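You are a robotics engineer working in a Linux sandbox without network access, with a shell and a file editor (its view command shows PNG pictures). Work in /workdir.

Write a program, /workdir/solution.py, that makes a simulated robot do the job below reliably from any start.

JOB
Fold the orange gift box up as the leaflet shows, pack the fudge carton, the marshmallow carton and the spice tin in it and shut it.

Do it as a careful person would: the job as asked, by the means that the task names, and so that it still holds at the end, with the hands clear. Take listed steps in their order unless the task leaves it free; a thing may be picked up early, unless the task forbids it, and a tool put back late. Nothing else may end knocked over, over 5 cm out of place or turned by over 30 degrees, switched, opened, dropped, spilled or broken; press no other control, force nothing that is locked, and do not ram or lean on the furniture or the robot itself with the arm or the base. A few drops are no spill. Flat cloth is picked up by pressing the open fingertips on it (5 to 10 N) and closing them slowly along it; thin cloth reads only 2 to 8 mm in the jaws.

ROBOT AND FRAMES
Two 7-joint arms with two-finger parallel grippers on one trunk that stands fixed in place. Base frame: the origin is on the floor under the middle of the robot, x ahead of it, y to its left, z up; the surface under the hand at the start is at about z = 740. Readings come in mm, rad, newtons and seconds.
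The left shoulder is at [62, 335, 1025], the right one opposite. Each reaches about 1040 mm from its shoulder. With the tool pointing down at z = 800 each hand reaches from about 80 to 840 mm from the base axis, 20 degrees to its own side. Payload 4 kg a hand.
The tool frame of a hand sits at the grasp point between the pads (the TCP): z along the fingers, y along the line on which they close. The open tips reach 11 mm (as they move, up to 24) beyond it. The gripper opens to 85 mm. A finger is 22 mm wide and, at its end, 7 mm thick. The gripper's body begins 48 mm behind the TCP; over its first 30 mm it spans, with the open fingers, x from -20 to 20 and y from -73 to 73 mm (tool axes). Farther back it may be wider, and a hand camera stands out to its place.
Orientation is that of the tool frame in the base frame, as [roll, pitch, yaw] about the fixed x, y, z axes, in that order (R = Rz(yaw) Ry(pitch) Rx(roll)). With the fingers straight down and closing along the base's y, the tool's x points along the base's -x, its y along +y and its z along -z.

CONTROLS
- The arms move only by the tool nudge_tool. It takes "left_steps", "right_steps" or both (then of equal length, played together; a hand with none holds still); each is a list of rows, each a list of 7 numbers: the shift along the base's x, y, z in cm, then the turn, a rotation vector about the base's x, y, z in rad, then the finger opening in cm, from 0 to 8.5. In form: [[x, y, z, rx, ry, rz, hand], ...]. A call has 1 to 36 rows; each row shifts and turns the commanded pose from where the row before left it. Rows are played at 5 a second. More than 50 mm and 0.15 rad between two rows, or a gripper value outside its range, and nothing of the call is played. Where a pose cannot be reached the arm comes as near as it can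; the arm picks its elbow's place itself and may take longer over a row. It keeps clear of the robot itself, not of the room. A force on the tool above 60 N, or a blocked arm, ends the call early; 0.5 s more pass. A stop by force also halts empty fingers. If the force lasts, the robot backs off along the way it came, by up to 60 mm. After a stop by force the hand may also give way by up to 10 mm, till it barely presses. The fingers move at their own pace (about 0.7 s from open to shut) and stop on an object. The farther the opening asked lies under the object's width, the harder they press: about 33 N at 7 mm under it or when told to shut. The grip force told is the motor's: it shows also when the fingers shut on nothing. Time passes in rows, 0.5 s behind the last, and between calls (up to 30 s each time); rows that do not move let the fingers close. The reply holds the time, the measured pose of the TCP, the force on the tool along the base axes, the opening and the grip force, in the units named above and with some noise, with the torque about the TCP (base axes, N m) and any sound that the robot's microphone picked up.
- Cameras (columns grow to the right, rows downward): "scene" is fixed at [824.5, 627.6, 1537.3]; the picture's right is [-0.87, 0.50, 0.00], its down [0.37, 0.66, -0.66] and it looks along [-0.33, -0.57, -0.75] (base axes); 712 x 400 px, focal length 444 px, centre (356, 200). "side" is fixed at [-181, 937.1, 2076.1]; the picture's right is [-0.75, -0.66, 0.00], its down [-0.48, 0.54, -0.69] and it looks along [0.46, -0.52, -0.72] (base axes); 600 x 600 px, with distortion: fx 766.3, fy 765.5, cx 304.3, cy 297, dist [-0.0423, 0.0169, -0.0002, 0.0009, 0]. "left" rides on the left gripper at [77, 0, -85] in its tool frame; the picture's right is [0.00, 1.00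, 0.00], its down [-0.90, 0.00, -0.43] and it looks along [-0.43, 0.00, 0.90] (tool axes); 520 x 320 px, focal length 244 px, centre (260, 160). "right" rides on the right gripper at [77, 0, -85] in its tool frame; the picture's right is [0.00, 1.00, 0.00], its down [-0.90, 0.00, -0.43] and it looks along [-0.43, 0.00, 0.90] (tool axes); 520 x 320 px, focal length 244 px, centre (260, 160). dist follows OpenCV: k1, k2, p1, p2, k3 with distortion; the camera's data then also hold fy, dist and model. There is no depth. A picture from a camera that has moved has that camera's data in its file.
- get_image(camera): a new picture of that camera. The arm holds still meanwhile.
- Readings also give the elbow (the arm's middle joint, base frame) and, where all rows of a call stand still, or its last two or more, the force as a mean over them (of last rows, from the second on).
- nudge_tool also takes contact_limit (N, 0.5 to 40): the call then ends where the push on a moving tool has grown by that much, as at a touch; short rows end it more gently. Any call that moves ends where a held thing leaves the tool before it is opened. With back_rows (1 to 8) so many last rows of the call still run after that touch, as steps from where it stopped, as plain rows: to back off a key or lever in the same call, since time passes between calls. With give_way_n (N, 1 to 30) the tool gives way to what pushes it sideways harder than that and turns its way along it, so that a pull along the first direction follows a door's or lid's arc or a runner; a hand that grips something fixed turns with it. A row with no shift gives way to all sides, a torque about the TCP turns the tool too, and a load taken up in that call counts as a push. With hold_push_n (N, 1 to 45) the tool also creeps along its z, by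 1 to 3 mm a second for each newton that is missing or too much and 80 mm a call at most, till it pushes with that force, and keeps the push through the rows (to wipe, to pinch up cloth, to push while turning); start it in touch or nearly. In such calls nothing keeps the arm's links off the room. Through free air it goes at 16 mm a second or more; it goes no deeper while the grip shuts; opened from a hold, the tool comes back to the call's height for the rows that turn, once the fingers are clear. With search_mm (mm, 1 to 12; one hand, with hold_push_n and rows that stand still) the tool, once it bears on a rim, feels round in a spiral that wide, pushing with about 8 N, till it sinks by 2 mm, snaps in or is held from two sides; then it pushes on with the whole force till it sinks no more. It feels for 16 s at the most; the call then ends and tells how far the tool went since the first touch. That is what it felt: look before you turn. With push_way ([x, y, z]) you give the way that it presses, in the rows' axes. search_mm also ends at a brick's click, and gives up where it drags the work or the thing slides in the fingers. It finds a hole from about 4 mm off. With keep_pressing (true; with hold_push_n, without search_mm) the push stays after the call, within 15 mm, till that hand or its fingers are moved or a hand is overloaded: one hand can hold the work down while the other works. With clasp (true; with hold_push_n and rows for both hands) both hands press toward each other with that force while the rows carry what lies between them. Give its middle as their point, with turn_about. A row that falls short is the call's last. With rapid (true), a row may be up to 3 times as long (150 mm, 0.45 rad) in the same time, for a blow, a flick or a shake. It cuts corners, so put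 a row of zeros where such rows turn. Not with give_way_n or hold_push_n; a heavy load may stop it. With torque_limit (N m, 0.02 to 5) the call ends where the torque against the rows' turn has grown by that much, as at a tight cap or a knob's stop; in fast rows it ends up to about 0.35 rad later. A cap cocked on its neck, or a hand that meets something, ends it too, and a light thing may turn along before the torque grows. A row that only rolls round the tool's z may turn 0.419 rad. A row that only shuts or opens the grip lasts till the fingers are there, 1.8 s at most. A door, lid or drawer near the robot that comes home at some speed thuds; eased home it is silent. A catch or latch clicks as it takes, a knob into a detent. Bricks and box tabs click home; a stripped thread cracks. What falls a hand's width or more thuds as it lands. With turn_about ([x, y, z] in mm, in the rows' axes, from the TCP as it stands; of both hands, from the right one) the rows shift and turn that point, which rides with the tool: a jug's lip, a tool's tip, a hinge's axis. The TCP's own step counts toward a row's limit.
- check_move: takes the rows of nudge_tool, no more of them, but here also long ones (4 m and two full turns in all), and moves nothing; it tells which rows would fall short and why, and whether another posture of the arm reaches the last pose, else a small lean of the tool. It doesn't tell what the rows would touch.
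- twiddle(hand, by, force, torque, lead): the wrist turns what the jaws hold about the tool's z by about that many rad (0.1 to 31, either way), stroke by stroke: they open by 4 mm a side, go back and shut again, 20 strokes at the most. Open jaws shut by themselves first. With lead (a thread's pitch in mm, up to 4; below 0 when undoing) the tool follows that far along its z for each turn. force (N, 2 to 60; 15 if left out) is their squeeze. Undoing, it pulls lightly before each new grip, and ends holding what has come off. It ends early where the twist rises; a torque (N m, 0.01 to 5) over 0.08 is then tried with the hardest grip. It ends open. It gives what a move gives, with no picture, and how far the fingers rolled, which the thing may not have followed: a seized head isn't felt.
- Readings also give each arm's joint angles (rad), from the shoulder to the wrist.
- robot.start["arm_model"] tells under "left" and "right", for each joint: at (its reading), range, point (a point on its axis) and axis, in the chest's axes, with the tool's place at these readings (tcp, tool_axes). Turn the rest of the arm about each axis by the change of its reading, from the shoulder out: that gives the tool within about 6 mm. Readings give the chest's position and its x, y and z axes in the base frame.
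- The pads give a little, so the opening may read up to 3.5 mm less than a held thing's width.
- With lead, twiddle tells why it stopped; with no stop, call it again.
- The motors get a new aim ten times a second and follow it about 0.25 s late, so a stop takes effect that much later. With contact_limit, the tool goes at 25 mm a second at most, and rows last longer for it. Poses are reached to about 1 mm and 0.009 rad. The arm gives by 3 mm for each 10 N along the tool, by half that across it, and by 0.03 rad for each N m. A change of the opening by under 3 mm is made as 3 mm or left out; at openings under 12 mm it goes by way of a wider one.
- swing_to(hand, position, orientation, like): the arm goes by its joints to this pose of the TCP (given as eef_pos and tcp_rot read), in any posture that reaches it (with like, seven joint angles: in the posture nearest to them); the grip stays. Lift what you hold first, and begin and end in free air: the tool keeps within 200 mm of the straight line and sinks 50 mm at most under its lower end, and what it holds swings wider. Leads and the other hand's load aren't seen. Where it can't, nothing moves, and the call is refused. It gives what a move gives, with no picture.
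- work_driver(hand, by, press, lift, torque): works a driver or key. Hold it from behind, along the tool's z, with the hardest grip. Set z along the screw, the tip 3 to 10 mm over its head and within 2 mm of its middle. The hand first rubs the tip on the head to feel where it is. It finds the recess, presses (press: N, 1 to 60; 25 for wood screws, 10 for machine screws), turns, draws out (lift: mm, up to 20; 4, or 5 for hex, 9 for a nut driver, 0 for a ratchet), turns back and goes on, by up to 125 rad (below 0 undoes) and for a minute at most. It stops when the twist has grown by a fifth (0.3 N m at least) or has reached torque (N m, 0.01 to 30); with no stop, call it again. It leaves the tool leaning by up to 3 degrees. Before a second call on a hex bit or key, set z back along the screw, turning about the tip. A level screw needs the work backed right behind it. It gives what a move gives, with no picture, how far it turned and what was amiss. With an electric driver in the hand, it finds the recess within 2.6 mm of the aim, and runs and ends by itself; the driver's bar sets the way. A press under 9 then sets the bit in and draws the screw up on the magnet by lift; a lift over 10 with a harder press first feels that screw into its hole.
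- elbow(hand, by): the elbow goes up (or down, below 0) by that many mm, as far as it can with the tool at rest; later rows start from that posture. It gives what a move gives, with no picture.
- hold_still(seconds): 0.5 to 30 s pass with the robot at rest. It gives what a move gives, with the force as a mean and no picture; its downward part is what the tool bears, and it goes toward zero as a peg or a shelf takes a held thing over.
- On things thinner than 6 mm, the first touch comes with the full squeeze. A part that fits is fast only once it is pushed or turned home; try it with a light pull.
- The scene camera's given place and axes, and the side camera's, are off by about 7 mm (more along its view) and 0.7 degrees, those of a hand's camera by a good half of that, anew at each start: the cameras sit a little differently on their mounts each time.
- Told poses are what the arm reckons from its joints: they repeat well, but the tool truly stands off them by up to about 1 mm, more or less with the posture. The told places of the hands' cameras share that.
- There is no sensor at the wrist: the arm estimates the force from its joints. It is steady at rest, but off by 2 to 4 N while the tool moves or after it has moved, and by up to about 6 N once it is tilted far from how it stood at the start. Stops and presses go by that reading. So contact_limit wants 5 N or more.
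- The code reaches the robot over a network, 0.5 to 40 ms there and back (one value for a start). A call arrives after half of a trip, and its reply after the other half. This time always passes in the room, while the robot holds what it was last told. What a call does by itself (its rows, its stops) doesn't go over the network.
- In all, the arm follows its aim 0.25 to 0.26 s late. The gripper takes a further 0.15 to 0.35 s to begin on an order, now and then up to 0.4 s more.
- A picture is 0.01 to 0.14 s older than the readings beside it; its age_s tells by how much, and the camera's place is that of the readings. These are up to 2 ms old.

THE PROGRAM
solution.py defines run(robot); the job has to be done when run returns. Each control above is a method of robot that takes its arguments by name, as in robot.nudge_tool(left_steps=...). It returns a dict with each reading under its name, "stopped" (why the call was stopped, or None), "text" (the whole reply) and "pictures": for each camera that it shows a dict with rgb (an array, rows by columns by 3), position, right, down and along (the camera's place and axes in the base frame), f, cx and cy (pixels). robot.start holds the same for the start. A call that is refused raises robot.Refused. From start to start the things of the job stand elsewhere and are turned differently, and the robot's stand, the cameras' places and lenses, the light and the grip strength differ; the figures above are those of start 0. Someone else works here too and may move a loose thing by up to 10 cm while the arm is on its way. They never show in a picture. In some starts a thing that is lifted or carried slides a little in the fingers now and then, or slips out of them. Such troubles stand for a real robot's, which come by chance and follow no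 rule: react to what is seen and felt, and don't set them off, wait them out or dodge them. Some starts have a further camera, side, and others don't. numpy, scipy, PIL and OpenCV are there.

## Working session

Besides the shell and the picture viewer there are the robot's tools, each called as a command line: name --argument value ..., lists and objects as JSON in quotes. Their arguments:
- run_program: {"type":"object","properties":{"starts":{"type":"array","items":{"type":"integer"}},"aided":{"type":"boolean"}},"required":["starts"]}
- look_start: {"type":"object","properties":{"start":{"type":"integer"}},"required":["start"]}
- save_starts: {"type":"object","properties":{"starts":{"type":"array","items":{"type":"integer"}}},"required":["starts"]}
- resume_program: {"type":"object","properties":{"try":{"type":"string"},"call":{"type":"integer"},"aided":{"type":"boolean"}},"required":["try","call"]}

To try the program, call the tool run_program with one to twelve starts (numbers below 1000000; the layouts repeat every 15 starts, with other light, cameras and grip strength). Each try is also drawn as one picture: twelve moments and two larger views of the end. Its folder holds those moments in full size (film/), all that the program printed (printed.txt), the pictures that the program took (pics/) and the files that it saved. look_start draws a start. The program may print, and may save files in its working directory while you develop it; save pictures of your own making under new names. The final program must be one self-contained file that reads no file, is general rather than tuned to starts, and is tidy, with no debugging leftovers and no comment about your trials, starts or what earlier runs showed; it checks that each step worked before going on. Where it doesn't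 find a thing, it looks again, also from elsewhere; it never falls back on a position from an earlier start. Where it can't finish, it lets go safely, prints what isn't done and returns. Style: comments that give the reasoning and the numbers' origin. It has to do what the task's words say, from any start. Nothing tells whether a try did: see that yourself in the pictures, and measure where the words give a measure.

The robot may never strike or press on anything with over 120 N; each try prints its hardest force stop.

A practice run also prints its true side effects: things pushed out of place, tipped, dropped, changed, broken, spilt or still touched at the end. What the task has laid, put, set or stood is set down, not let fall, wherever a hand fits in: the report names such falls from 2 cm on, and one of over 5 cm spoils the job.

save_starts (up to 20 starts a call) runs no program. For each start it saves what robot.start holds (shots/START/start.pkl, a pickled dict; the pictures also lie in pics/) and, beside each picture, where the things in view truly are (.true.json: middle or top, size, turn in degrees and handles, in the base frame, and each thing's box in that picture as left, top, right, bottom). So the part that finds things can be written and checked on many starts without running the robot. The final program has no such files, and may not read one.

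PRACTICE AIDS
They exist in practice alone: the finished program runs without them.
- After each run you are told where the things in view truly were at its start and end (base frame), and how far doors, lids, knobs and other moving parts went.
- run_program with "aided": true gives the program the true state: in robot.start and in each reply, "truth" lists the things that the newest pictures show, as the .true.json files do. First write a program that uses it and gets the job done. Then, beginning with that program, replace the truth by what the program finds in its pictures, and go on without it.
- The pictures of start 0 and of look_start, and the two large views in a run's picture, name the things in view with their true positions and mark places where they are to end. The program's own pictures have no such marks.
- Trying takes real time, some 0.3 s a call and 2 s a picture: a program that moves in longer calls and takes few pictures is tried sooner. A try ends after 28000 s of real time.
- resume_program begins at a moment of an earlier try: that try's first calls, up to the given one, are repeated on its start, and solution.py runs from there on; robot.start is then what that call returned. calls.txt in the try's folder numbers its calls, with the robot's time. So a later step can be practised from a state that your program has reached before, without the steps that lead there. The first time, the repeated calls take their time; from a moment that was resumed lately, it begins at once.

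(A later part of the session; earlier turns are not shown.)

```bash
cd /workdir; cat src/g_folder.py
```

```text
# ---------------------------------------------------------------------------------------------
# Folding. Card springs back: a crease comes to rest at about 0.57 of the angle at which it was held
# for some seconds. So each one is folded far over, kept there, and then led back.

BOTH = {RIGHT: None, LEFT: None}
FLAT = np.vstack(box_solid([0] * (3 + len(CREASES)))) - TABLE * Z
MIDDLE = np.vstack(box_solid([0] * (3 + len(CREASES)), DOTS)).mean(0) * (1, 1, 0)   # of the blank's weight
# Inside corners of the blank's outline in which a shut hand's tip (14 by 22 mm) touches two edges,
# each with a step out of it. Two tips in facing corners hold the blank by its shape alone.
NOTCH, CORNER = np.array([(121, 127, 0), (16, 4, 0)]), np.array([(159.3, 73, 0), (9, 9, 0)])
GRIPS = np.array([pair[::order] for order in (1, -1) for pair in (   # for the right hand and the left
    (NOTCH, NOTCH * (-1, 1, 1)), (NOTCH, -CORNER), (NOTCH * (-1, 1, 1), CORNER * (1, -1, 1)),
    (CORNER, -CORNER), (CORNER * (1, -1, 1), CORNER * (-1, 1, 1)))])
# Creases seen along their length, as (distance from the box's middle, height).
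WALL_FOOT, SIDE_FOOT = (HALF_DEPTH, CARD / 2), (SIDE_CREASE, CARD / 2)


def swung(crease, angle, radius, off=0.0):
    """The point so far along a panel that has swung up by angle, and so far off it on its outer side."""
    return np.add(crease, (radius * cos(angle) + off * sin(angle), radius * sin(angle) - off * cos(angle)))


def stretched(hand, way):
    """The same place for shut tips that point straight down, but if it is far, with the hand leaning toward
    its shoulder: each degree gains 5.8 mm. The tips rise by as much as their near edge would dip."""
    inward = (SHOULDER[hand] - way.position) * (1, 1, 0)
    lean = np.clip((norm(inward) - 685) / 5.8, 0, 10)
    turn = rot(np.cross(Z, inward) / norm(inward), lean) @ way.turn
    return way._replace(position=way.position + tip_length(0) * (way.turn - turn)[:, 2] + 9 * sin(lean) * Z, turn=turn)


class Folder(Porter):
    def risks(self, frame):
        """For each of GRIPS, what speaks against holding the blank so when it lies at frame."""
        outline, tips = frame.world(FLAT), frame.world(GRIPS[:, :, 0] + GRIPS[:, :, 1])
        # It must stay clear of the robot's beam (x = 168), of the leaflet and of the things set aside.
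        near_things = (max(0, 190 - outline[:, 0].min()) + max(0, self.edge.local(outline)[:, 1].max() - 440)
                       + sum(max(0, 65 - np.linalg.norm(outline[:, :2] - item.place[:2], axis=1).min()) for item in self.items))
        off_table = self.edge.local(tips)[..., 1].min(1) < 5
        stretch = np.linalg.norm((tips - [SHOULDER[RIGHT], SHOULDER[LEFT]])[..., :2], axis=2).max(1)
        line = tips[:, 1] - tips[:, 0]                                # beyond 70 degrees the arms would cross
        possible = (stretch < 765) & (line[:, 1] > cos(70) * np.linalg.norm(line, axis=1)) & (tips[..., 0].min(1) > 240)
        return np.where(possible, 10 * near_things + 10 * off_table + (stretch - 680).clip(0) / 5, np.inf)

    def stroke(self, goal):
        """Plans the blank's way to goal in turns of 10 degrees, each at the best of many places, with as few
        changes of grip as can be. Gives the first grip and the frames to go through with it."""
        left = wrap(goal.yaw - self.box.yaw)
        places = [self.edge.world((u, v, 0)) for u in (-90, -45, 0, 45, 90) for v in range(90, 300, 20)]
        stations = [[self.box], *([Frame(*(place - rot(Z, yaw) @ MIDDLE)[:2], yaw) for place in places] for yaw in
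                                  self.box.yaw + np.linspace(0, left, 2 + int(abs(left) / 10))), [goal]]
        # Backward from the goal: the cost to go from each frame, with the grip kept and with a change allowed.
        cost, plan = self.risks(goal)[None], []
        for here, there in reversed(list(zip(stations, stations[1:]))):
            travel = np.linalg.norm(np.array([a.world(MIDDLE) for a in here])[:, None] - [b.world(MIDDLE) for b in there], axis=2)
            onward, risk = travel[..., None] / 30 + cost, np.array([self.risks(frame) for frame in here])
            kept = risk + onward.min(1)
            cost = np.minimum(kept, risk + 60 + kept.min(1, keepdims=True))
            plan.insert(0, (there, onward.argmin(1), kept > cost))
        grip, frames, index = kept[0].argmin(), [self.box], 0
        if np.isinf(kept[0, grip]):
            return None, None
        for there, following, change in plan:
            if change[index, grip] or abs(wrap(there[0].yaw - self.box.yaw)) > 110:   # as far as the wrists roll
                break
            index = following[index, grip]
            frames.append(there[index])
        return dict(zip((RIGHT, LEFT), GRIPS[grip])), frames

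    def slide_blank(self, goal):
        """A pad grips the card no better than the table does, so the blank is moved between two tips."""
        def paths(*stations, pace=45):
            return {hand: [stretched(hand, frame.pose(hand, (corner + out * step) * (hand, 1, 1) + z * Z,
                                                      attitude(cameras[hand]), pace=pace))
                           for frame, out, z in stations] for hand, (corner, step) in pins.items()}

        pins, frames = self.stroke(goal)
        if not pins:
            return self.drag_blank()
        heading = frames[0].yaw + wrap(frames[-1].yaw - frames[0].yaw) / 2 + 90
        cameras = {hand: 0 if abs(wrap(hand * heading - 30)) < 90 else 180 for hand in NAME}
        self.arms.move(paths((self.box, 1, 75)))
        if not self.locate([self.view(hand) for hand in NAME]) or self.box.gap(frames[0]) > 12:
            return None
        # Tips that don't bear on the table ride up on the card; but one that has to come over its edge must clear it.
        over_edge = min(self.edge.local(frame.world(corner))[1] for frame in frames for corner, _ in pins.values()) < 8
        z = 0.6 if over_edge else -1.3
        self.arms.move(paths((self.box, 1, 12)))
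        self.arms.move(paths((self.box, 1, z), (self.box, 0.4, z), (self.box, 0, z), pace=7))
        self.arms.move(paths(*((frame, 0, z) for frame in frames[1:]), pace=20))
        self.box = frames[-1]
        return self.arms.move(paths((self.box, 0.5, z + 1), (self.box, 0.8, 15), (self.box, 1, 60)))

    def drag_blank(self):
        """Where no two corners can be reached, pressed tips still take the blank part of their way."""
        middle = Frame(*self.box.world(MIDDLE)[:2])
        hand, way_home = RIGHT if middle.origin[1] < 0 else LEFT, self.edge.world((0, 170, 0)) - middle.origin
        down = middle.pose(hand, (0, 0, -2), attitude(0, 10, 25), pace=5)
        dragged = shifted(down, way_home * min(1, 120 / norm(way_home)), pace=15)
        self.arms.go(hand, backed(down, 80), backed(down, 15), down, dragged, backed(dragged, 80))

    def line_up(self):
        """Lays the blank square to the table's edge, with half of its front wall beyond it."""
        goal = self.edge.moved(v=90)
        for _ in range(7):
            if self.lies_at(goal, 6, 3):
                return
            self.slide_blank(goal)
            self.look(BOTH)
        raise Trouble("the blank could not be laid at the table's edge")

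    def shift(self, goal, depth, turn):
        """Slides the box by its raised front wall until it lies within these limits of goal."""
        for _ in range(5):
            if self.angles["floor"] > 8:                              # the lid outweighs the rest until it is well up
                self.hold_floor(LEFT, 90)
                self.lift_off(LEFT)
                self.angles["floor"] = 0
                self.look(BOTH, ["floor", "back"])
                continue
            if self.lies_at(goal, depth, turn):
                return
            wall = self.angles["front"]
            out, z = swung(WALL_FOOT, wall, 34)

            def at(frame, opening, back=0, pace=45):
                way = frame.pose(LEFT, (0, -out, z), attitude(90, 0, 90 - wall))
                return backed(way, back, pace)._replace(opening=opening)

            self.arms.go(LEFT, at(self.box, 36, 100), at(self.box, 36, 55))
            planned = self.box
            self.look({RIGHT: 90})
            if self.box.gap(planned) < 12:
                self.arms.go(LEFT, at(self.box, 36, pace=25))
                self.arms.grip(LEFT, 0)
                self.arms.go(LEFT, at(goal, 0, pace=15))
                self.arms.grip(LEFT, 30)
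                self.box = goal
            self.arms.go(LEFT, backed(self.arms.aim[LEFT], 90))
            self.look(BOTH)
        raise Trouble("the box could not be slid into place")

    def to_edge(self, u=0):
        """With 42 mm of the floor beyond the edge a finger gets under the side flaps, and the box still lies firmly."""
        self.shift(self.edge.moved(u, 20), 5, 2.5)

    def to_distance(self, x, least, u=0):
        """A hand that leans outward has its wrist right before its shoulder, where it can't come near.
        So the box goes out to about x, and at least so far behind the edge."""
        self.shift(self.edge.moved(u, np.clip(x - self.edge.origin[0], least, 260)), 15, 5)

    def overhang(self, u):
        """Where the table's edge passes under the box, as v at this u."""
        return -self.edge.local(self.box.world((u, 0, 0)))[1]

    def poise(self, hand, path, camera):
        """Brings the hand that is to hold the box close over it, and the other to its post with its camera
        set for its work. The box is then checked, as it may have been moved while they were on their way."""
        planned = self.box
        self.arms.move({hand: path, -hand: [self.post(-hand, camera)]})
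        self.look({-hand: camera})
        if self.box.gap(planned) > 8:
            raise Trouble("the box has been moved")

    def hold_floor(self, hand, camera):
        """Presses the floor down with shut tips; 10 mm of the arm's give make about 20 N."""
        def at(z, u=25, pace=45):
            return self.box.pose(hand, (u, 0, z), attitude(-90, 15), pace=pace)

        self.poise(hand, [self.post(hand, -90), at(110, 55), at(80)], camera)
        self.arms.go(hand, at(16), at(-7, pace=5))

    def lift_off(self, hand):
        self.arms.go(hand, shifted(self.arms.aim[hand], 20 * Z), shifted(self.arms.aim[hand], 110 * Z))

    def front_wall(self):
        """One finger of the open left hand hooks under the overhanging wall and takes it over."""
        def hold(z, pace=45):      # leaning out of the other hand's way
            return self.box.pose(RIGHT, (-21, 14, z), attitude(0, 30, -20), pace=pace)

        def pad(out, z, pace=45):
            return self.box.pose(LEFT, (42, -out, z), attitude(90, 0, lean), 85, -1, pace)

        def hook(angle, pace=45):  # the pad bears on the wall's edge, its tip 12 mm farther down
            out, z = swung(WALL_FOOT, angle, 55.3)
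            return pad(out - 12 * sin(lean), z - 12 * cos(lean), pace)

        def push(angle):           # the tip bears on the wall's face
            return pad(*swung(WALL_FOOT, angle, 47, CARD / 2))

        lean = 35
        self.line_up()
        self.poise(RIGHT, [hold(60)], 90)
        self.arms.move({RIGHT: [hold(40), hold(12), hold(-6, 5)], LEFT: [pad(135, 110), pad(135, 40), pad(130, -12)]})
        self.arms.go(LEFT, hook(0, 6), *map(hook, (8, 16, 25, 35, 45)), *map(push, np.linspace(60, 138, 7)))
        self.arms.wait(4)
        self.arms.go(LEFT, *map(push, (120, 100, 80, 65)), pad(100, 95), self.post(LEFT))
        self.lift_off(RIGHT)

    def lift_back(self):
        """The right hand rocks the box over the table's edge, so that the lid rises and the left hand
        gets under its wing. Lifted by the lid, the card breaks at the back crease, which has the longer lever."""
        def rock(tilt, z, pace=45):
            turn, edge = rot(U, tilt), self.overhang(-40) * V
            return self.box.pose(RIGHT, edge + turn @ ((-40, -4, z) - edge), turn @ attitude(90, 20), 56, pace=pace)

        def beside(u, z, pace=45):
            return self.box.pose(LEFT, (u, 196, z), attitude(90, 62), pace=pace)

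        def under(angle, u=82, out=75, off=11):   # the tip leads, so that the knuckles don't bend the wing
            return self.box.pose(LEFT, (u, *swung(WALL_FOOT, angle, 135, off)), rot(Z, np.clip(angle / 3 - 5, 0, 18)) @ attitude(90, out))

        self.to_edge()
        self.poise(RIGHT, [self.post(RIGHT, 90), rock(0, 85)], 90)
        self.arms.move({RIGHT: [rock(0, 50), rock(0, 14)], LEFT: [beside(175, 90), beside(165, 14)]})
        self.arms.go(RIGHT, rock(0, 0, 5), rock(7, 0), rock(14, 0))
        self.arms.go(LEFT, beside(100, 14, 20))
        self.arms.go(RIGHT, rock(7, -2), rock(0, -5), rock(-2, -7))
        self.arms.go(LEFT, under(15, 97, 62, 10), under(25, 90, 70, 12), *map(under, (35, 45, 55, 65, 75, 84, 92)))
        self.arms.wait(4)
        self.arms.go(LEFT, *map(under, (70, 55, 40)), under(35, 200, 70), self.box.pose(LEFT, (230, 150, 150), attitude(45, 35)))
        self.arms.go(RIGHT, rock(0, 6, 6), rock(0, 16)._replace(opening=30), rock(0, 110)._replace(opening=30))

    def pinched(self, hand, crease, spot, lean):
        """Waypoints of a hand that holds a flap by its faces and turns with it about a crease at (v, z).
        spot is where the tips are, from the crease, when the flap points straight up."""
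        def way(angle, opening=0, back=0):
            turn = rot(U, angle)
            return backed(self.box.pose(hand, (0, *crease) + turn @ spot, turn @ attitude(-90, lean), opening), back)
        return way

    def back_wall(self):
        """The wall is taken far over by its left ear, while the table holds the floor."""
        self.to_distance(500, 20, 80)
        self.hold_floor(RIGHT, -90)
        way = self.pinched(LEFT, WALL_FOOT, (126, 0, 27), 37)
        first = max(55, self.angles["back"]) - 90                     # any lower, and the hand meets the table
        aside = self.box.axes @ -U
        self.arms.go(LEFT, shifted(way(first, 45), 100 * aside + 80 * Z), shifted(way(first, 45, 20), 40 * aside), way(first, 45))
        self.arms.grip(LEFT, 0)
        self.lift_off(RIGHT)
        self.arms.go(RIGHT, self.box.pose(RIGHT, (210, -20, 170), attitude(-90, 25)))
        self.arms.go(LEFT, *map(way, np.linspace(first, 45, 12)))
        self.arms.wait(4)
        self.arms.go(LEFT, *map(way, np.linspace(45, -12, 7)))
        self.arms.grip(LEFT, 35)
        self.arms.go(LEFT, way(-12, 35, 150))

    def ears(self, hand):
        """Shut tips sweep each ear round until it nearly lies on its wall, so that it rests at a right angle."""
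        self.to_distance(470, 20)
        self.hold_floor(-hand, -185)
        turn = attitude(-185, 40)
        for end, wall in ((-1, self.angles["front"]), (1, self.angles["back"])):
            def at(angle, radius=41):
                # The tip's middle keeps off the card by half the tip's size across it.
                off = CARD / 2 + 11 * abs(cos(angle)) + 5 * abs(sin(angle))
                u, v = swung((EAR_CREASE, -HALF_DEPTH - 24 * cos(wall) / sin(wall)), angle, radius, off)
                return self.box.pose(hand, (u, -end * v, 24), turn)

            self.arms.go(hand, self.box.pose(hand, (185, end * 80, 34), turn), at(-12, 70), at(-12), *map(at, np.linspace(0, 162, 10)))
            self.arms.wait(3)
            self.arms.go(hand, *map(at, (145, 128, 110, 92, 75)), self.box.pose(hand, (180, end * 20, 34), turn))
        self.arms.go(hand, self.box.pose(hand, (200, 0, 130), turn))
        self.lift_off(-hand)

    def roller(self, hand, near=0):
        """Three ways to place the hand that works a side flap, leaning outward: by (u, z) of its inner, upper
        tip, by where that tip is under the straight flap, and by (u, z) of both tips."""
        def at(tip, lean, opening=0, v=0):
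            return self.box.pose(hand, (tip[0], v, tip[1]), attitude(180, lean, near), opening, 1)

        def flap(angle, radius, lean, opening=0, v=0):
            return at(swung(SIDE_FOOT, angle, radius, 9), lean, opening, v)

        def tips(inner, outer, v=0):
            across, up = np.subtract(inner, outer)
            return at(inner, math.degrees(math.atan2(up, -across)), math.hypot(across, up), v)

        return at, flap, tips

    def outer_wall(self, hand):
        """A finger hooks under the side flap where it overhangs, and stands it up to break its first crease."""
        self.to_edge(-40)
        self.hold_floor(-hand, -180)
        at, flap, tips = self.roller(hand, near=-15)                  # leaning back keeps the wrist off the shoulder
        upright, v = tips((110, 93), (130, 52)), self.overhang(hand * 210) - 26
        self.arms.go(hand, at((250, 110), 50, 0, v), at((250, 40), 55, 0, v), at((245, -27), 55, 0, v), at((204, -27), 55, 0, v),
                     flap(-8, 105, 55, 0, v), flap(5, 104, 55, 0, v), flap(20, 102, 55, 0, v), flap(35, 100, 57, 0, -20),
                     flap(50, 97, 58, 20, -5), flap(65, 95, 60, 40), upright, tips((90, 91), (112, 51)))
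        self.arms.wait(1.5)
        self.arms.go(hand, upright, flap(65, 95, 60, 40), flap(50, 95, 60, 20), flap(38, 100, 57), flap(36, 150, 55), at((230, 150), 35))
        self.lift_off(-hand)

    def on_wall(self, hand, v, z, opening=36):
        return self.box.pose(hand, (95, v, z), attitude(180), 10)._replace(opening=opening)

    def pinch_wall(self, hand, v, z, camera):
        """Holds the box by a finished side wall."""
        self.poise(hand, [self.post(hand, 175), self.on_wall(hand, v, 100)], camera)
        self.arms.go(hand, self.on_wall(hand, v, z)._replace(pace=25))
        self.arms.grip(hand, 0)

    def unpinch(self, hand):
        self.arms.grip(hand, 32)
        self.arms.go(hand, shifted(self.arms.aim[hand], 100 * Z))

    def inner_wall(self, hand):
        """The outer finger stands the wall up, the inner one rolls the flap over the ears and down,
        and both pinch the double wall. A push on its top then sets the tabs in their slots."""
        def on_ears(z, opening=85, pace=45):
            return self.box.pose(-hand, (96, 0, z), attitude(90), opening, pace=pace)

        def on_top(u, z, pace=45):
            return self.box.pose(-hand, (-u, -33, z), attitude(180, 55), pace=pace)

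        at, flap, tips = self.roller(hand)
        self.to_distance(530, 80, -170 * hand)
        second = self.angles["inner", -hand] > 60
        if second:
            self.pinch_wall(-hand, 12, 18, 175)
        else:
            self.poise(-hand, [self.post(-hand, 90), on_ears(95)], 175)
            self.arms.go(-hand, on_ears(70), on_ears(53, pace=4))
        self.arms.call("elbow", hand=NAME[hand], by=-100)             # it has to be out for the wrist to roll this far
        self.arms.go(hand, at((230, 150), 35), flap(36, 140, 55), flap(36, 100, 57), flap(50, 97, 58, 20),
                     flap(65, 95, 60, 40), tips((110, 93), (130, 52)), tips((99, 92), (120, 51)))
        if not second:
            # Front and back wall still lean out, and the fold would jam on their ears. Pressing the
            # far ears down draws both walls upright.
            self.arms.go(-hand, *(on_ears(53 - 19 * k / 6, 85 - 58 * k / 6) for k in range(1, 7)))
        self.arms.go(hand, tips((90, 91), (112, 51)), tips((78, 87), (102, 50)), tips((68, 78), (100, 50)),
                     tips((64, 68), (100, 50)), tips((62, 60), (100, 50)), tips((62, 52), (100, 48), 3),
                     tips((63, 43), (100, 43), 6), tips((66, 32), (100, 32), 10), tips((68, 22), (100, 22), 12),
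                     tips((69, 13), (100, 13), 12))
        if second:
            self.unpinch(-hand)
        else:
            self.arms.go(-hand, on_ears(55, 27), on_ears(120, 27))
        if norm(self.arms.measured(hand).position - self.arms.aim[hand].position) > 2.5:
            self.arms.adopt(hand)
        self.arms.grip(hand, 0)
        folded = {("outer", hand): 90, ("top", hand): 90, ("inner", hand): 88, "front": 89, "back": 89}
        self.angles.update(folded)
        self.look({-hand: -180}, folded)
        self.arms.go(-hand, on_top(-60, 120), on_top(50, 95), on_top(95, 80), on_top(93.5, 56, 4))
        self.arms.grip(hand, 16)   # the inner wall must be free to slide down
        self.arms.go(-hand, on_top(91.8, 41, 2.5))
        self.arms.go(-hand, on_top(95, 68, 8), on_top(95, 80), on_top(0, 120))
        self.unpinch(hand)

    def tuck(self):
        """The left hand takes the flap at the top of the upright lid by its faces and bends it forward."""
        self.to_distance(520, 80, -50)
        self.pinch_wall(RIGHT, -35, 38, -90)
        way = self.pinched(LEFT, self.on_lid(TUCK_CREASE - LID_CREASE), (52, 0, 22), 70)
        first = self.angles["back"] + self.angles["lid"] + self.angles["tuck"] - 90
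        self.arms.go(LEFT, way(first, 45, 130), way(first, 45, 60), way(first, 45))
        self.arms.grip(LEFT, 0)
        self.arms.go(LEFT, *map(way, np.linspace(first, 122, 16)))
        self.arms.wait(2)
        self.arms.go(LEFT, *map(way, np.linspace(122, 72, 7)))
        self.arms.grip(LEFT, 35)
        self.arms.go(LEFT, way(72, 35, 130))
        self.unpinch(RIGHT)

    def on_lid(self, distance):
        """(v, z) of the lid so far from its crease."""
        crease = swung(WALL_FOOT, self.angles["back"], LID_CREASE - HALF_DEPTH)
        return swung(crease, self.angles["back"] + self.angles["lid"], distance)

    def wing(self, hand):
        """Like an ear, but the lid gives way to the push, so the tips lead by up to 12 mm."""
        self.pinch_wall(-hand, -35, 38, 0)
        crease, turn = self.on_lid(72)[0], attitude(0, 75)

        def at(angle):
            u, v = swung((WING_CREASE, -crease), angle, 39, CARD / 2 + 11 * abs(cos(angle)) + 2 * abs(sin(angle)))
            lead = 12 * sin(np.clip(2 * angle, 0, 180)) - 9 * max(0, angle - 90) / 68
            return self.box.pose(hand, (u, -v - lead, 132), turn)

        self.arms.go(hand, self.box.pose(hand, (200, crease - 10, 150), turn), self.box.pose(hand, (190, crease + 25, 135), turn),
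                     *map(at, (*range(-15, 91, 15), *np.linspace(105, 158, 5))))
        self.arms.wait(3)
        self.arms.go(hand, *map(at, (140, 120, 100, 80)), self.box.pose(hand, (170, 10, 135), turn))
        self.unpinch(-hand)

    def shut(self):
        """The open right hand brings the lid forward with its rear finger and curls the tuck flap with
        its front one, so that the flap goes in behind the front wall. The left hand steadies the box."""
        def brace(u, z, pace=45):
            return self.box.pose(LEFT, (u, -25, z), attitude(90, 82), pace=pace)

        def on_lid(angle, distance=93, off=CARD / 2):
            return swung(swung(WALL_FOOT, 90, LID_CREASE - HALF_DEPTH), 90 + angle, distance, off)

        def rear(tip, lean, opening, pace=45):
            return self.box.pose(RIGHT, (0, *tip), attitude(90, 0, lean), opening, 1, pace)

        def both(angle, tuck, radius=32):
            line = on_lid(angle) - swung(on_lid(angle, TUCK_CREASE - LID_CREASE, 0), 90 + angle + tuck, radius, CARD / 2)
            return rear(on_lid(angle), math.degrees(math.atan2(line[1], line[0])), norm(line))

        self.poise(LEFT, [self.post(LEFT, 90), brace(150, 110), brace(93, 88)], 90)
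        self.arms.go(LEFT, brace(93, 62, 5))
        self.arms.go(RIGHT, rear((80, 260), 0, 85), rear((80, 160), 0, 85), rear(on_lid(-5), 0, 85),
                     *(rear(on_lid(angle), lean, 85) for angle, lean in ((10, -4), (20, -10), (30, -16), (38, -22), (45, -25))))
        self.arms.grip(RIGHT, 52)  # the front tip is now over the flap's crease, and comes down on its outer face
        self.arms.go(RIGHT, both(46, 66), both(48, 80), both(50, 92), both(53, 104), both(56, 114), both(58, 118),
                     both(62, 118), both(66, 116), both(70, 113, 30), both(74, 110, 28))
        self.arms.go(RIGHT, *(rear(on_lid(angle), lean, 60) for angle, lean in ((75, 12), (79, 0), (84, -8), (88, -10))),
                     rear(on_lid(93), -10, 60, 4))
        self.arms.wait(4)
        self.arms.move({RIGHT: [rear(on_lid(80), -10, 60), rear((0, 200), 0, 60)], LEFT: [brace(93, 92), brace(170, 130)]})
```

```bash
cd /workdir; cat dev/fast.py; cat dev/build.py; ls dev; ls runs | tail -20
```

```text
# kinematics only: min-norm controller as fitted to the logs, no pictures
import sys; ARG=sys.argv[1:]
src=open('/workdir/dev/mock.py').read(); exec(src[:src.index("IK='noik'")])
c=open('/workdir/dev/ctl.py').read(); exec(c[c.index('def step'):c.index('def replay')])
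WALL=[630,705,722,735,845,812,765,822,805,735,680,685,760,712,718]
class Fast(Mock):
    def rep(s):
        r=super().rep()
        for h in NAME:
            p,R,P,A=s.kin[h].fk(s.q[h]); r[NAME[h]+'_elbow']=P[3]
        return r
    def where(s):
        st=[f.name for f in traceback.extract_stack() if f.filename=='<string>']; st=[n for n in st if n not in ('<module>','run','carry_out','call','move','go','grip','carry','rep','where','nudge_tool','swing_to','elbow','note','swing','<dictcomp>','<listcomp>')]
        return '/'.join(st[:2])
    def note(s,h,e=0):
        k=s.kin[h]; q=s.q[h]; p,R,P,A=k.fk(q); m=np.minimum(q-k.rng[:,0],k.rng[:,1]-q); d=s.bad.setdefault((s.where(),NAME[h][0]),dict(y=0,m=9,j=0,e=0,j2=9,j6=9,z=2000))
        d['y']=max(d['y'],-h*P[3][1],-h*P[5][1]); d['e']=max(d['e'],e); d['j2']=min(d['j2'],q[1]); d['j6']=min(d['j6'],q[5]); d['z']=min(d['z'],P[3][2])
        if m.min()<d['m']: d['m'],d['j']=m.min(),m.argmin()+1
    def swing_to(s,hand,position,orientation,like):
        h=1 if hand=='right' else -1; s.w[h][:2]=np.array(position),Rot.from_euler('xyz',orientation).as_matrix(); q=np.array(like); old=s.q[h]
        for i in range(25): q=step(s.kin[h],q,*s.w[h][:2],null=lambda q,P,A:.4*(like-q))
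        s.q[h]=q; s.note(h); s.swings.append(f"{s.where()}:{hand[0]}{abs(q-old).max():.1f}"); s.t+=3; return s.rep()
    def nudge_tool(s,left_steps=None,right_steps=None,contact_limit=None):
        for h,rows in ((1,right_steps),(-1,left_steps)):
            k=s.kin[h]; lo,hi=k.rng.T
            for r in rows or []:
                assert norm(r[:3])<=5 and norm(r[3:6])<=.15 and 0<=r[6]<=8.5 and len(rows)<=36
                w=s.w[h]; w[0]=w[0]+np.array(r[:3])*10; w[1]=Rot.from_rotvec(r[3:6]).as_matrix()@w[1]; w[2]=r[6]*10
                s.q[h]=step(k,s.q[h],w[0],w[1],null=lambda q,P,A:-.5*((q-hi+.35).clip(0)+(q-lo-.35).clip(None,0)))
                p,R,*_=k.fk(s.q[h]); s.note(h,norm(p-w[0])+300*norm(Rot.from_matrix(R@w[1].T).as_rotvec()))
            if rows and TRACE and TRACE in s.where(): print(s.where(),NAME[h][0],s.q[h].round(1),k.fk(s.q[h])[2][3].round())
        s.t+=len(left_steps or right_steps)*.2+.5; return s.rep()
    def elbow(s,hand,by):
        h=1 if hand=='right' else -1; k=s.kin[h]; z=k.fk(s.q[h])[2][3][2]+by
        for i in range(200):
            if k.fk(s.q[h])[2][3][2]<z: break
            s.q[h]=step(k,s.q[h],*s.w[h][:2],null=lambda q,P,A:.05*np.eye(7)[2]*np.sign(q[2]))
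        s.note(h); return s.rep()
    def get_image(s,camera): s.pics+=1; return {'pictures':{camera:None},'text':'','stopped':None}
class Bare:
    bare=None
    def read(s,m,p): return abs(p[1])<650
class Blind(Job):
    def view(s,hand): s.arms.call('get_image',camera=NAME[hand]); return Bare()
    def locate(s,views,folded=()): return True
    def sight(s,item,views,least=0):
        if item.place is None: t=s.arms.robot.T[item.name]; item.place=np.array([*t['centre'][:2],t['yaw'],0.])
        return True
    def survey(s):
        for h in NAME: s.arms.swing(h,ROOM.pose(h,VANTAGES[0][:3],attitude(VANTAGES[0][3])))
        for v in VANTAGES[:3]: s.overview(*v)
        b=s.arms.robot.T['orange gift box']; s.box=Frame(*b['centre'][:2],b['yaw']); s.edge=Frame(XE[s.arms.robot.n],0)
    def locked(s,*a): return True
TRACE=next((a[2:] for a in ARG if a.startswith('t=')),None)
def one(n):
    r=Fast(n); r.swings=[]; Blind(r).run(); return n,r.t,r.calls,r.swings,r.bad
if __name__=='__main__':
    from multiprocessing import Pool
    N=[int(a) for a in ARG if a.isdigit()] or range(15); A={}
    for n,t,c,sw,bad in (Pool(2).map(one,N) if len(N)>1 else map(one,N)):
        print(n,'t',round(t),'calls',c,len(sw),'swings',[x for x in sw[2:] if float(x[-3:])>1.3] if 'v' not in ARG else sw)
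        for k,d in bad.items():
            f=[]
            if d['y']>(560 if k[1]=='r' else 700): f.append(f"y{d['y']:.0f}")
            if d['e']>1: f.append(f"ERR{d['e']:.0f}")
            if d['m']<.12: f.append(f"j{d['j']}lim{d['m']:.2f}")
            if d['j2']<0: f.append('j2flip')
            if d['j6']<0: f.append('j6flip')
            if d['z']<930: f.append(f"z{d['z']:.0f}")
            if f: A.setdefault(k,[]).append(f"{n}:"+','.join(f))
    for k,v in A.items(): print(k,' '.join(v))
#!/usr/bin/env python
"""build.py final | build.py LAST [run:step ...]"""
import sys,glob,json,re,py_compile
src=''.join(open(f).read() for f in sorted(glob.glob('/workdir/src/*.py')))
if sys.argv[1]!='final':
    R=[]
    for a in sys.argv[2:]:
        r,k=a.split(':'); d=glob.glob(f'/workdir/runs/{r}*')[0]
        s=json.load(open(glob.glob(f'{d}/**/state_{k}.json',recursive=True)[0]))
        s['t']=float(re.search(rf'STEP {k} .* t=([\d.]+)',open(d+'/printed.txt').read()+''.join(open(f).read() for f in glob.glob(d+'/log.txt'))).group(1)); R.append(s); print(d,'call',s['n'],'t',s['t'])
    src+=f'\nLAST={sys.argv[1]}\nMAXFAIL=2\nRESUME={R!r}\n'+open('/workdir/dev/harness.py').read()
open('/workdir/solution.py','w').write(src); py_compile.compile('/workdir/solution.py',doraise=True)
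build.py
col.py
core.py
ctl.py
e1.py
e10.py
e2.py
e3.py
e4.py
e5.py
e6.py
e7.py
e8.py
e9.py
ed.py
fast.py
fold.py
fold_old.py
harness.py
items2.py
jl.py
kin.py
layouts.py
lib.py
m1.py
m2.py
m3.py
m4.py
m5.py
m6.py
mk.sh
mock.py
mont.py
off.py
rect.py
src_041
t1.py
t10.py
t11.py
t12.py
t13.py
t14.py
t2.py
t3.py
t4.py
t5.py
t6.py
t7.py
t8.py
t9.py
037_start19
037_start20
037_start21
037_start22
038_start23
038_start24
038_start25
038_start27
039_start12
039_start3
039_start7
039_start8
040_start12
040_start3
040_start7
040_start8
041_start1
041_start12
041_start3
041_start7
```

```bash
cd /workdir; cat dev/harness.py; cat dev/ed.py; cat dev/off.py; cat dev/jl.py; cat dev/mock.py | head -60; nproc
```

```text
# ======================= DEV HARNESS =======================
import json, time, traceback
np.set_printoptions(precision=1, suppress=True, linewidth=220)
def tname(n):
    if isinstance(n, str): return {"floor": "-", "front": "front wall", "back": "back wall", "lid": "lid", "tuck": "tuck flap"}[n]
    return NAME[n[1]] + " " + {"wing": "lid wing", "outer": "outer wall", "top": "wall top", "inner": "inner wall"}.get(n[0], n[0])
def short(n): return n[:2] if isinstance(n, str) else NAME[n[1]][0].upper() + "".join(w[0] for w in n[0].split())
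JL = []; LOG = []; _print = print
def log(*a): LOG.append(" ".join(map(str, a)))
def print(*a): log(*a); _print(*a)
class DevArms(Arms):
    n = 0; truth = {}
    def call(self, control, **a):
        try: rep = super().call(control, **a)
        except Trouble: print("  REFUSED", control); raise
        self.n += 1; self.note(rep)
        odd = [l for l in rep["text"].split("\n") if l.strip() and not l.startswith(("t:", "left_", "right_", "chest", "left joints", "right joints", "stops so far"))]
        fr = [f for f in traceback.extract_stack() if f.name not in ("call", "move", "go", "grip", "carry", "wait", "swing")][-1]
        if odd and control != "get_image":
            log(f"  #{self.n} {fr.name}:{fr.lineno} TEXT", [l[:230] for l in odd])
        big = {h: round(norm(self.reading(h, "force"))) for h in NAME}
        if max(big.values()) > 32: log(f"  #{self.n} force", big)
        if control != "get_image":
            JL.append(dict(n=self.n, t=rep["t"], fn=fr.name, line=fr.lineno, control=control, args=a, q={h: self.reading(h, "joint angles").tolist() for h in NAME},
                           el={h: self.reading(h, "elbow").tolist() for h in NAME}, f={h: self.reading(h, "force").tolist() for h in NAME},
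                           p={h: self.reading(h, "eef_pos").tolist() for h in NAME}, r={h: self.reading(h, "tcp_rot").tolist() for h in NAME},
                           o={h: float(self.reading(h, "opening")) for h in NAME}))
        return rep
    def note(self, rep):
        t = rep.get("truth")
        if t:
            for x in (t["things"] if isinstance(t, dict) else t): self.truth[x["name"].replace("orange gift box ", "")] = dict(x, n=self.n)
class Dev(Job):
    def __init__(self, robot):
        super().__init__(robot); self.arms = DevArms(robot); self.arms.note(robot.start)
    def report(self, state, share):
        T = self.arms.truth; b = T.get("orange gift box"); o = f"  #{self.arms.n} look q{share:.2f} at {state[:3]}"
        if b: o += f" err{np.r_[state[:2] - b['centre'][:2], wrap(state[2] - b['yaw'])]}" + (f" TILT{b['tilt']}" if b['tilt'] > 2 else "")
        for n, a in zip(CREASES, state[3:]):
            t = T.get(tname(n)); t = t["now"] if t and t["n"] >= self.arms.n - 1 and "now" in t else None
            if abs(a) > 5 or (t and abs(t) > 5): o += f" {short(n)}{a:.0f}" + ("" if t is None else f"/{t:.0f}")
        log(o)
    def sight(self, item, views, least=0.66):
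        S = sorted((round(float(s[0]), 2) for v in views for s in item_sightings(item, v, lambda p: CARD * self.in_box(p), lambda p: True)), reverse=True)
        ok = super().sight(item, views, least); t = self.arms.truth.get(item.name)
        if ok or S: log(f"  #{self.arms.n} {item.name[:5]} {S[:3]}", *([item.place[:3], item.size[1], t and np.r_[item.place[:2] - t["centre"][:2], wrap(item.place[2] - t["yaw"], 180)]] if ok else ["no"]))
        return ok
    def save(self, k):
        d = dict(k=k, n=self.arms.n, eyes={h: [e.white.tolist(), e.mount.tolist()] for h, e in self.eyes.items()}, state=self.state().tolist(),
                 edge=[*self.edge.origin[:2].tolist(), float(self.edge.yaw)],
                 items=[[None if i.place is None else list(map(float, i.place)), i.size, i.is_round, i.handled] for i in self.items],
                 aim={h: [w.position.tolist(), w.turn.tolist(), float(w.opening)] for h, w in self.arms.aim.items()})
        json.dump(d, open(f"state_{k}.json", "w"))
    def restore(self, d):
        for h, (w, m) in d["eyes"].items(): self.eyes[int(h)].white, self.eyes[int(h)].mount = np.float32(w), np.array(m)
        self.box, self.angles, self.edge = Frame(*d["state"][:3]), dict(zip(CREASES, [0.0] * (len(CREASES) + 3 - len(d["state"])) + d["state"][3:])), Frame(*d["edge"])
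        for i, (p, s, r, hd) in zip(self.items, d["items"]): i.place, i.size, i.is_round, i.handled = None if p is None else np.array(p), tuple(s), r, hd
        for h, (p, R, o) in d["aim"].items(): self.arms.aim[int(h)] = Way(np.array(p), np.array(R), o)
        self.arms.n = d["n"]
    def run(self):
        steps = self.steps(); first = 0; t0 = time.time()
        try:
            d = None
            for c in RESUME:
                if abs(c["t"] - self.arms.reply["t"]) < 0.3: d = c
            if d: self.restore(d); first = d["k"]
            else:
                assert self.arms.reply["t"] < 1, self.arms.reply["t"]
                self.survey(); self.report(self.state(), 0); log("edge", self.edge.origin[0], self.edge.yaw, [e.mount for e in self.eyes.values()])
            for k in range(first, min(LAST + 1, len(steps))):
                log(f"STEP {k} {steps[k].what} #{self.arms.n} t={self.arms.reply['t']:.2f} real={time.time() - t0:.0f}"); self.save(k)
                self.carry_out(steps[k])
            print(f"STEP {k + 1} END #{self.arms.n} t={self.arms.reply['t']:.2f} real={time.time() - t0:.0f}"); self.save(k + 1)
        except Trouble as trouble:
            print("STOPPED", trouble)
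        except Exception:
            print(traceback.format_exc())
        open("log.txt", "w").write("\n".join(LOG) + "\n"); json.dump(JL, open("joints.json", "w"))
    def carry_out(self, step):
        self.fails = 0
        super().carry_out(step)
    def let_go(self):
        self.fails += 1
        if self.fails > MAXFAIL: raise Trouble("dev: enough")
        super().let_go()
def run(robot):
    Dev(robot).run()
def edit(f,*pairs):
    f='/workdir/'+f; s=open(f).read()
    for a,b in pairs:
        assert s.count(a)==1,(a,s.count(a))
        s=s.replace(a,b)
    open(f,'w').write(s)
import glob,json,pickle,time,sys
exec(''.join(open(f).read() for f in sorted(glob.glob('/workdir/src/[abc]_*.py'))))
np.set_printoptions(precision=2,suppress=True,linewidth=200)
def loadpic(f):
    c=json.load(open(f[:-4]+'.json')); c['rgb']=cv2.imread(f)[...,::-1].copy(); return c
def own(pic,o=0):
    A=np.column_stack([pic[k] for k in ('right','down','along')]); C=np.array([[0,1,0],[-.9026,0,-.4305],[-.4305,0,.9026]]).T
    R=A@C.T; p=np.array(pic['position'])-R@[77,0,-85]
    return [(p+R@[0,s*(o/2+4),tip_length(o)-d],15) for s in (1,-1) for d in (6,18,30,42)]
def overlay(v,pieces,sc=2):
    im=cv2.resize((v.rgb*200).clip(0,255).astype(np.uint8)[...,::-1],None,fx=sc,fy=sc,interpolation=cv2.INTER_CUBIC)
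    k=cv2.resize(v.card[1].astype(np.uint8),None,fx=sc,fy=sc,interpolation=cv2.INTER_NEAREST)==0
    im[k]=(im[k]*.6+[60,0,0]).astype(np.uint8)
    for p in pieces: cv2.polylines(im,[cv2.convexHull(((v.project(p)*sc-.5)*16).astype(np.int32))],True,(255,255,0),1,cv2.LINE_AA,4)
    return im
import json,sys,numpy as np
np.set_printoptions(precision=1,suppress=True,linewidth=200)
J=json.load(open(f'/workdir/runs/{sys.argv[1]}/joints.json')); a,b=int(sys.argv[2]),int(sys.argv[3]); hs=sys.argv[4].split(',') if len(sys.argv)>4 else ['1','-1']
def sw(j,h):
    from scipy.spatial.transform import Rotation as R
    s=int(h); S=np.array([62,-335*s,1025]); W=np.array(j['p'][h])-310*R.from_euler('xyz',j['r'][h]).as_matrix()[:,2]; ax=(W-S)/np.linalg.norm(W-S)
    up=np.array([0,0,1.])-ax*ax[2]; up/=np.linalg.norm(up); e=np.array(j['el'][h])-S
    return round(s*np.degrees(np.arctan2(e@np.cross(ax,up),e@up)))
last={}
for j in J:
    if a<=j['n']<=b:
        o=''
        for h in hs:
            if h in last and np.abs(np.array(j['q'][h])-last[h]).max()<.15: continue
            last[h]=np.array(j['q'][h]); o+=f" {'R' if h=='1' else 'L'} {np.array(j['q'][h])} sw{sw(j,h)} el{np.round(j['el'][h]).astype(int)}"
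        if o: print(j['n'],j['fn'],j['control'][:5],o)
# offline smoke test: kinematic robot; the world is what the program believes (after its first look)
import glob,sys,time,pickle,traceback
exec(''.join(open(f).read() for f in sorted(glob.glob('/workdir/src/*.py'))))
np.set_printoptions(precision=1,suppress=True,linewidth=200)
sys.path.insert(0,'/workdir/dev'); from layouts import layout
XE=[340,391,342,390,437,392,482,280,489,339,290,295,437,320,335]
Rot=Rotation
class Kin:
    def __init__(s,start,h):
        m=start['arm_model'][NAME[h]]
        C=np.array(start['chest axes'],float).T; c=np.array(start['chest position'],float)
        s.q0=np.array(m['at']); s.rng=np.array(m['range'])
        s.pt=np.array(m['point'])@C.T+c; s.ax=np.array([C@a/norm(a) for a in np.array(m['axis'])])
        s.p0=C@np.array(m['tcp'])+c; s.R0=C@np.array(m['tool_axes']).T
    def fk(s,q):
        Rs=Rot.from_rotvec(s.ax*(q-s.q0)[:,None]).as_matrix(); R=np.eye(3); t=np.zeros(3); P=[];A=[]
        for Ri,pt,ax in zip(Rs,s.pt,s.ax):
            P.append(R@pt+t);A.append(R@ax); t=t+R@(pt-Ri@pt); R=R@Ri
        return R@s.p0+t,R@s.R0,np.array(P),np.array(A)
    def ik(s,p,R,q,it=6):
        q=np.array(q,float); mid=s.rng.mean(1); half=np.ptp(s.rng,axis=1)/2
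        for i in range(it):
            pp,RR,P,A=s.fk(q); e=np.r_[(p-pp)/300,Rot.from_matrix(R@RR.T).as_rotvec()]
            J=np.vstack([np.cross(A,pp-P).T/300,A.T]); Ji=J.T@np.linalg.inv(J@J.T+1e-4*np.eye(6))
            x=(q-mid)/half; g=-x**9*.2-np.array([0,0,.3*q[2],0,0,0,0]); d=Ji@e+(np.eye(7)-Ji@J)@g*(i<it-2)
            q=np.clip(q+d/max(1,np.abs(d).max()/.3),s.rng[:,0]+.02,s.rng[:,1]-.02)
        return q,norm(e[:3])*300,norm(e[3:]),P[3]
class Mock:
    class Refused(Exception): pass
    def __init__(s,n):
        s.n=n; st=pickle.load(open(f'/workdir/shots/{n}/start.pkl','rb')); s.T=layout(n); s.t=0; s.calls=0; s.pics=0; s.bad={}
        s.kin={h:Kin(st,h) for h in NAME}; s.q={h:np.array(st[NAME[h]+'_joint angles']) for h in NAME}; s.el={h:np.zeros(3) for h in NAME}
        s.w={h:[np.array(st[NAME[h]+'_eef_pos'],float),Rot.from_euler('xyz',st[NAME[h]+'_tcp_rot']).as_matrix(),85.] for h in NAME}
        s.start=s.rep()
    def rep(s):
        r={'t':s.t,'stopped':None,'text':''}; s.calls+=1
        for h in NAME:
            p,R,o=s.w[h]; n=NAME[h]
            if any(abs(o-(w-8))<1e-6 for w in (42,49,60,70)): o+=6
            r.update({n+'_eef_pos':p.copy(),n+'_tcp_rot':Rot.from_matrix(R).as_euler('xyz'),n+'_opening':o,n+'_force':np.zeros(3),n+'_elbow':s.el[h],n+'_joint angles':s.q[h]})
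        return r
    def swing_to(s,hand,position,orientation,like):
        h=1 if hand=='right' else -1; s.w[h][:2]=np.array(position),Rot.from_euler('xyz',orientation).as_matrix()
        s.q[h],*_=s.kin[h].ik(*s.w[h][:2],like,60); return s.rep()
    def nudge_tool(s,left_steps=None,right_steps=None,contact_limit=None):
        fr=[f for f in traceback.extract_stack() if f.name not in ('call','move','go','grip','carry','nudge_tool')][-1]
        for h,rows in ((1,right_steps),(-1,left_steps)):
            for r in rows or []:
                assert norm(r[:3])<=5 and norm(r[3:6])<=.15 and 0<=r[6]<=8.5 and len(rows)<=36
                w=s.w[h]; w[0]=w[0]+np.array(r[:3])*10; w[1]=Rot.from_rotvec(r[3:6]).as_matrix()@w[1]; w[2]=r[6]*10
                if IK:
                    s.q[h],e,a,s.el[h]=s.kin[h].ik(w[0],w[1],s.q[h]); k=s.kin[h]
                    if e>1 or a>.01:
                        s.q[h],e,a,s.el[h]=min((k.ik(w[0],w[1],[0,.3,0,1.6,0,1.3,j],40) for j in (-2,0,2)),key=lambda r:r[1]+100*r[2]); e=max(e,1.01)
                    m=np.minimum(s.q[h]-k.rng[:,0],k.rng[:,1]-s.q[h])
                    if e>1 or a>.01 or m.min()<.1: s.bad[(fr.name,fr.lineno,NAME[h])]=max(s.bad.get((fr.name,fr.lineno,NAME[h]),(0,)),(round(e+a*100,1),f'j{m.argmin()+1}',round(float(m.min()),2),round(norm(w[0]-310*w[1][:,2]-SHOULDER[h]))))
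        s.t+=len(left_steps or right_steps)*.2+.5; return s.rep()
    def hold_still(s,seconds): s.t+=seconds; return s.rep()
    def get_image(s,camera):
        s.pics+=1; p,R,o=s.w[1 if camera=='right' else -1]; A=R@np.array([[0,1,0],[-.9026,0,-.4305],[-.4305,0,.9026]]).T
2
```

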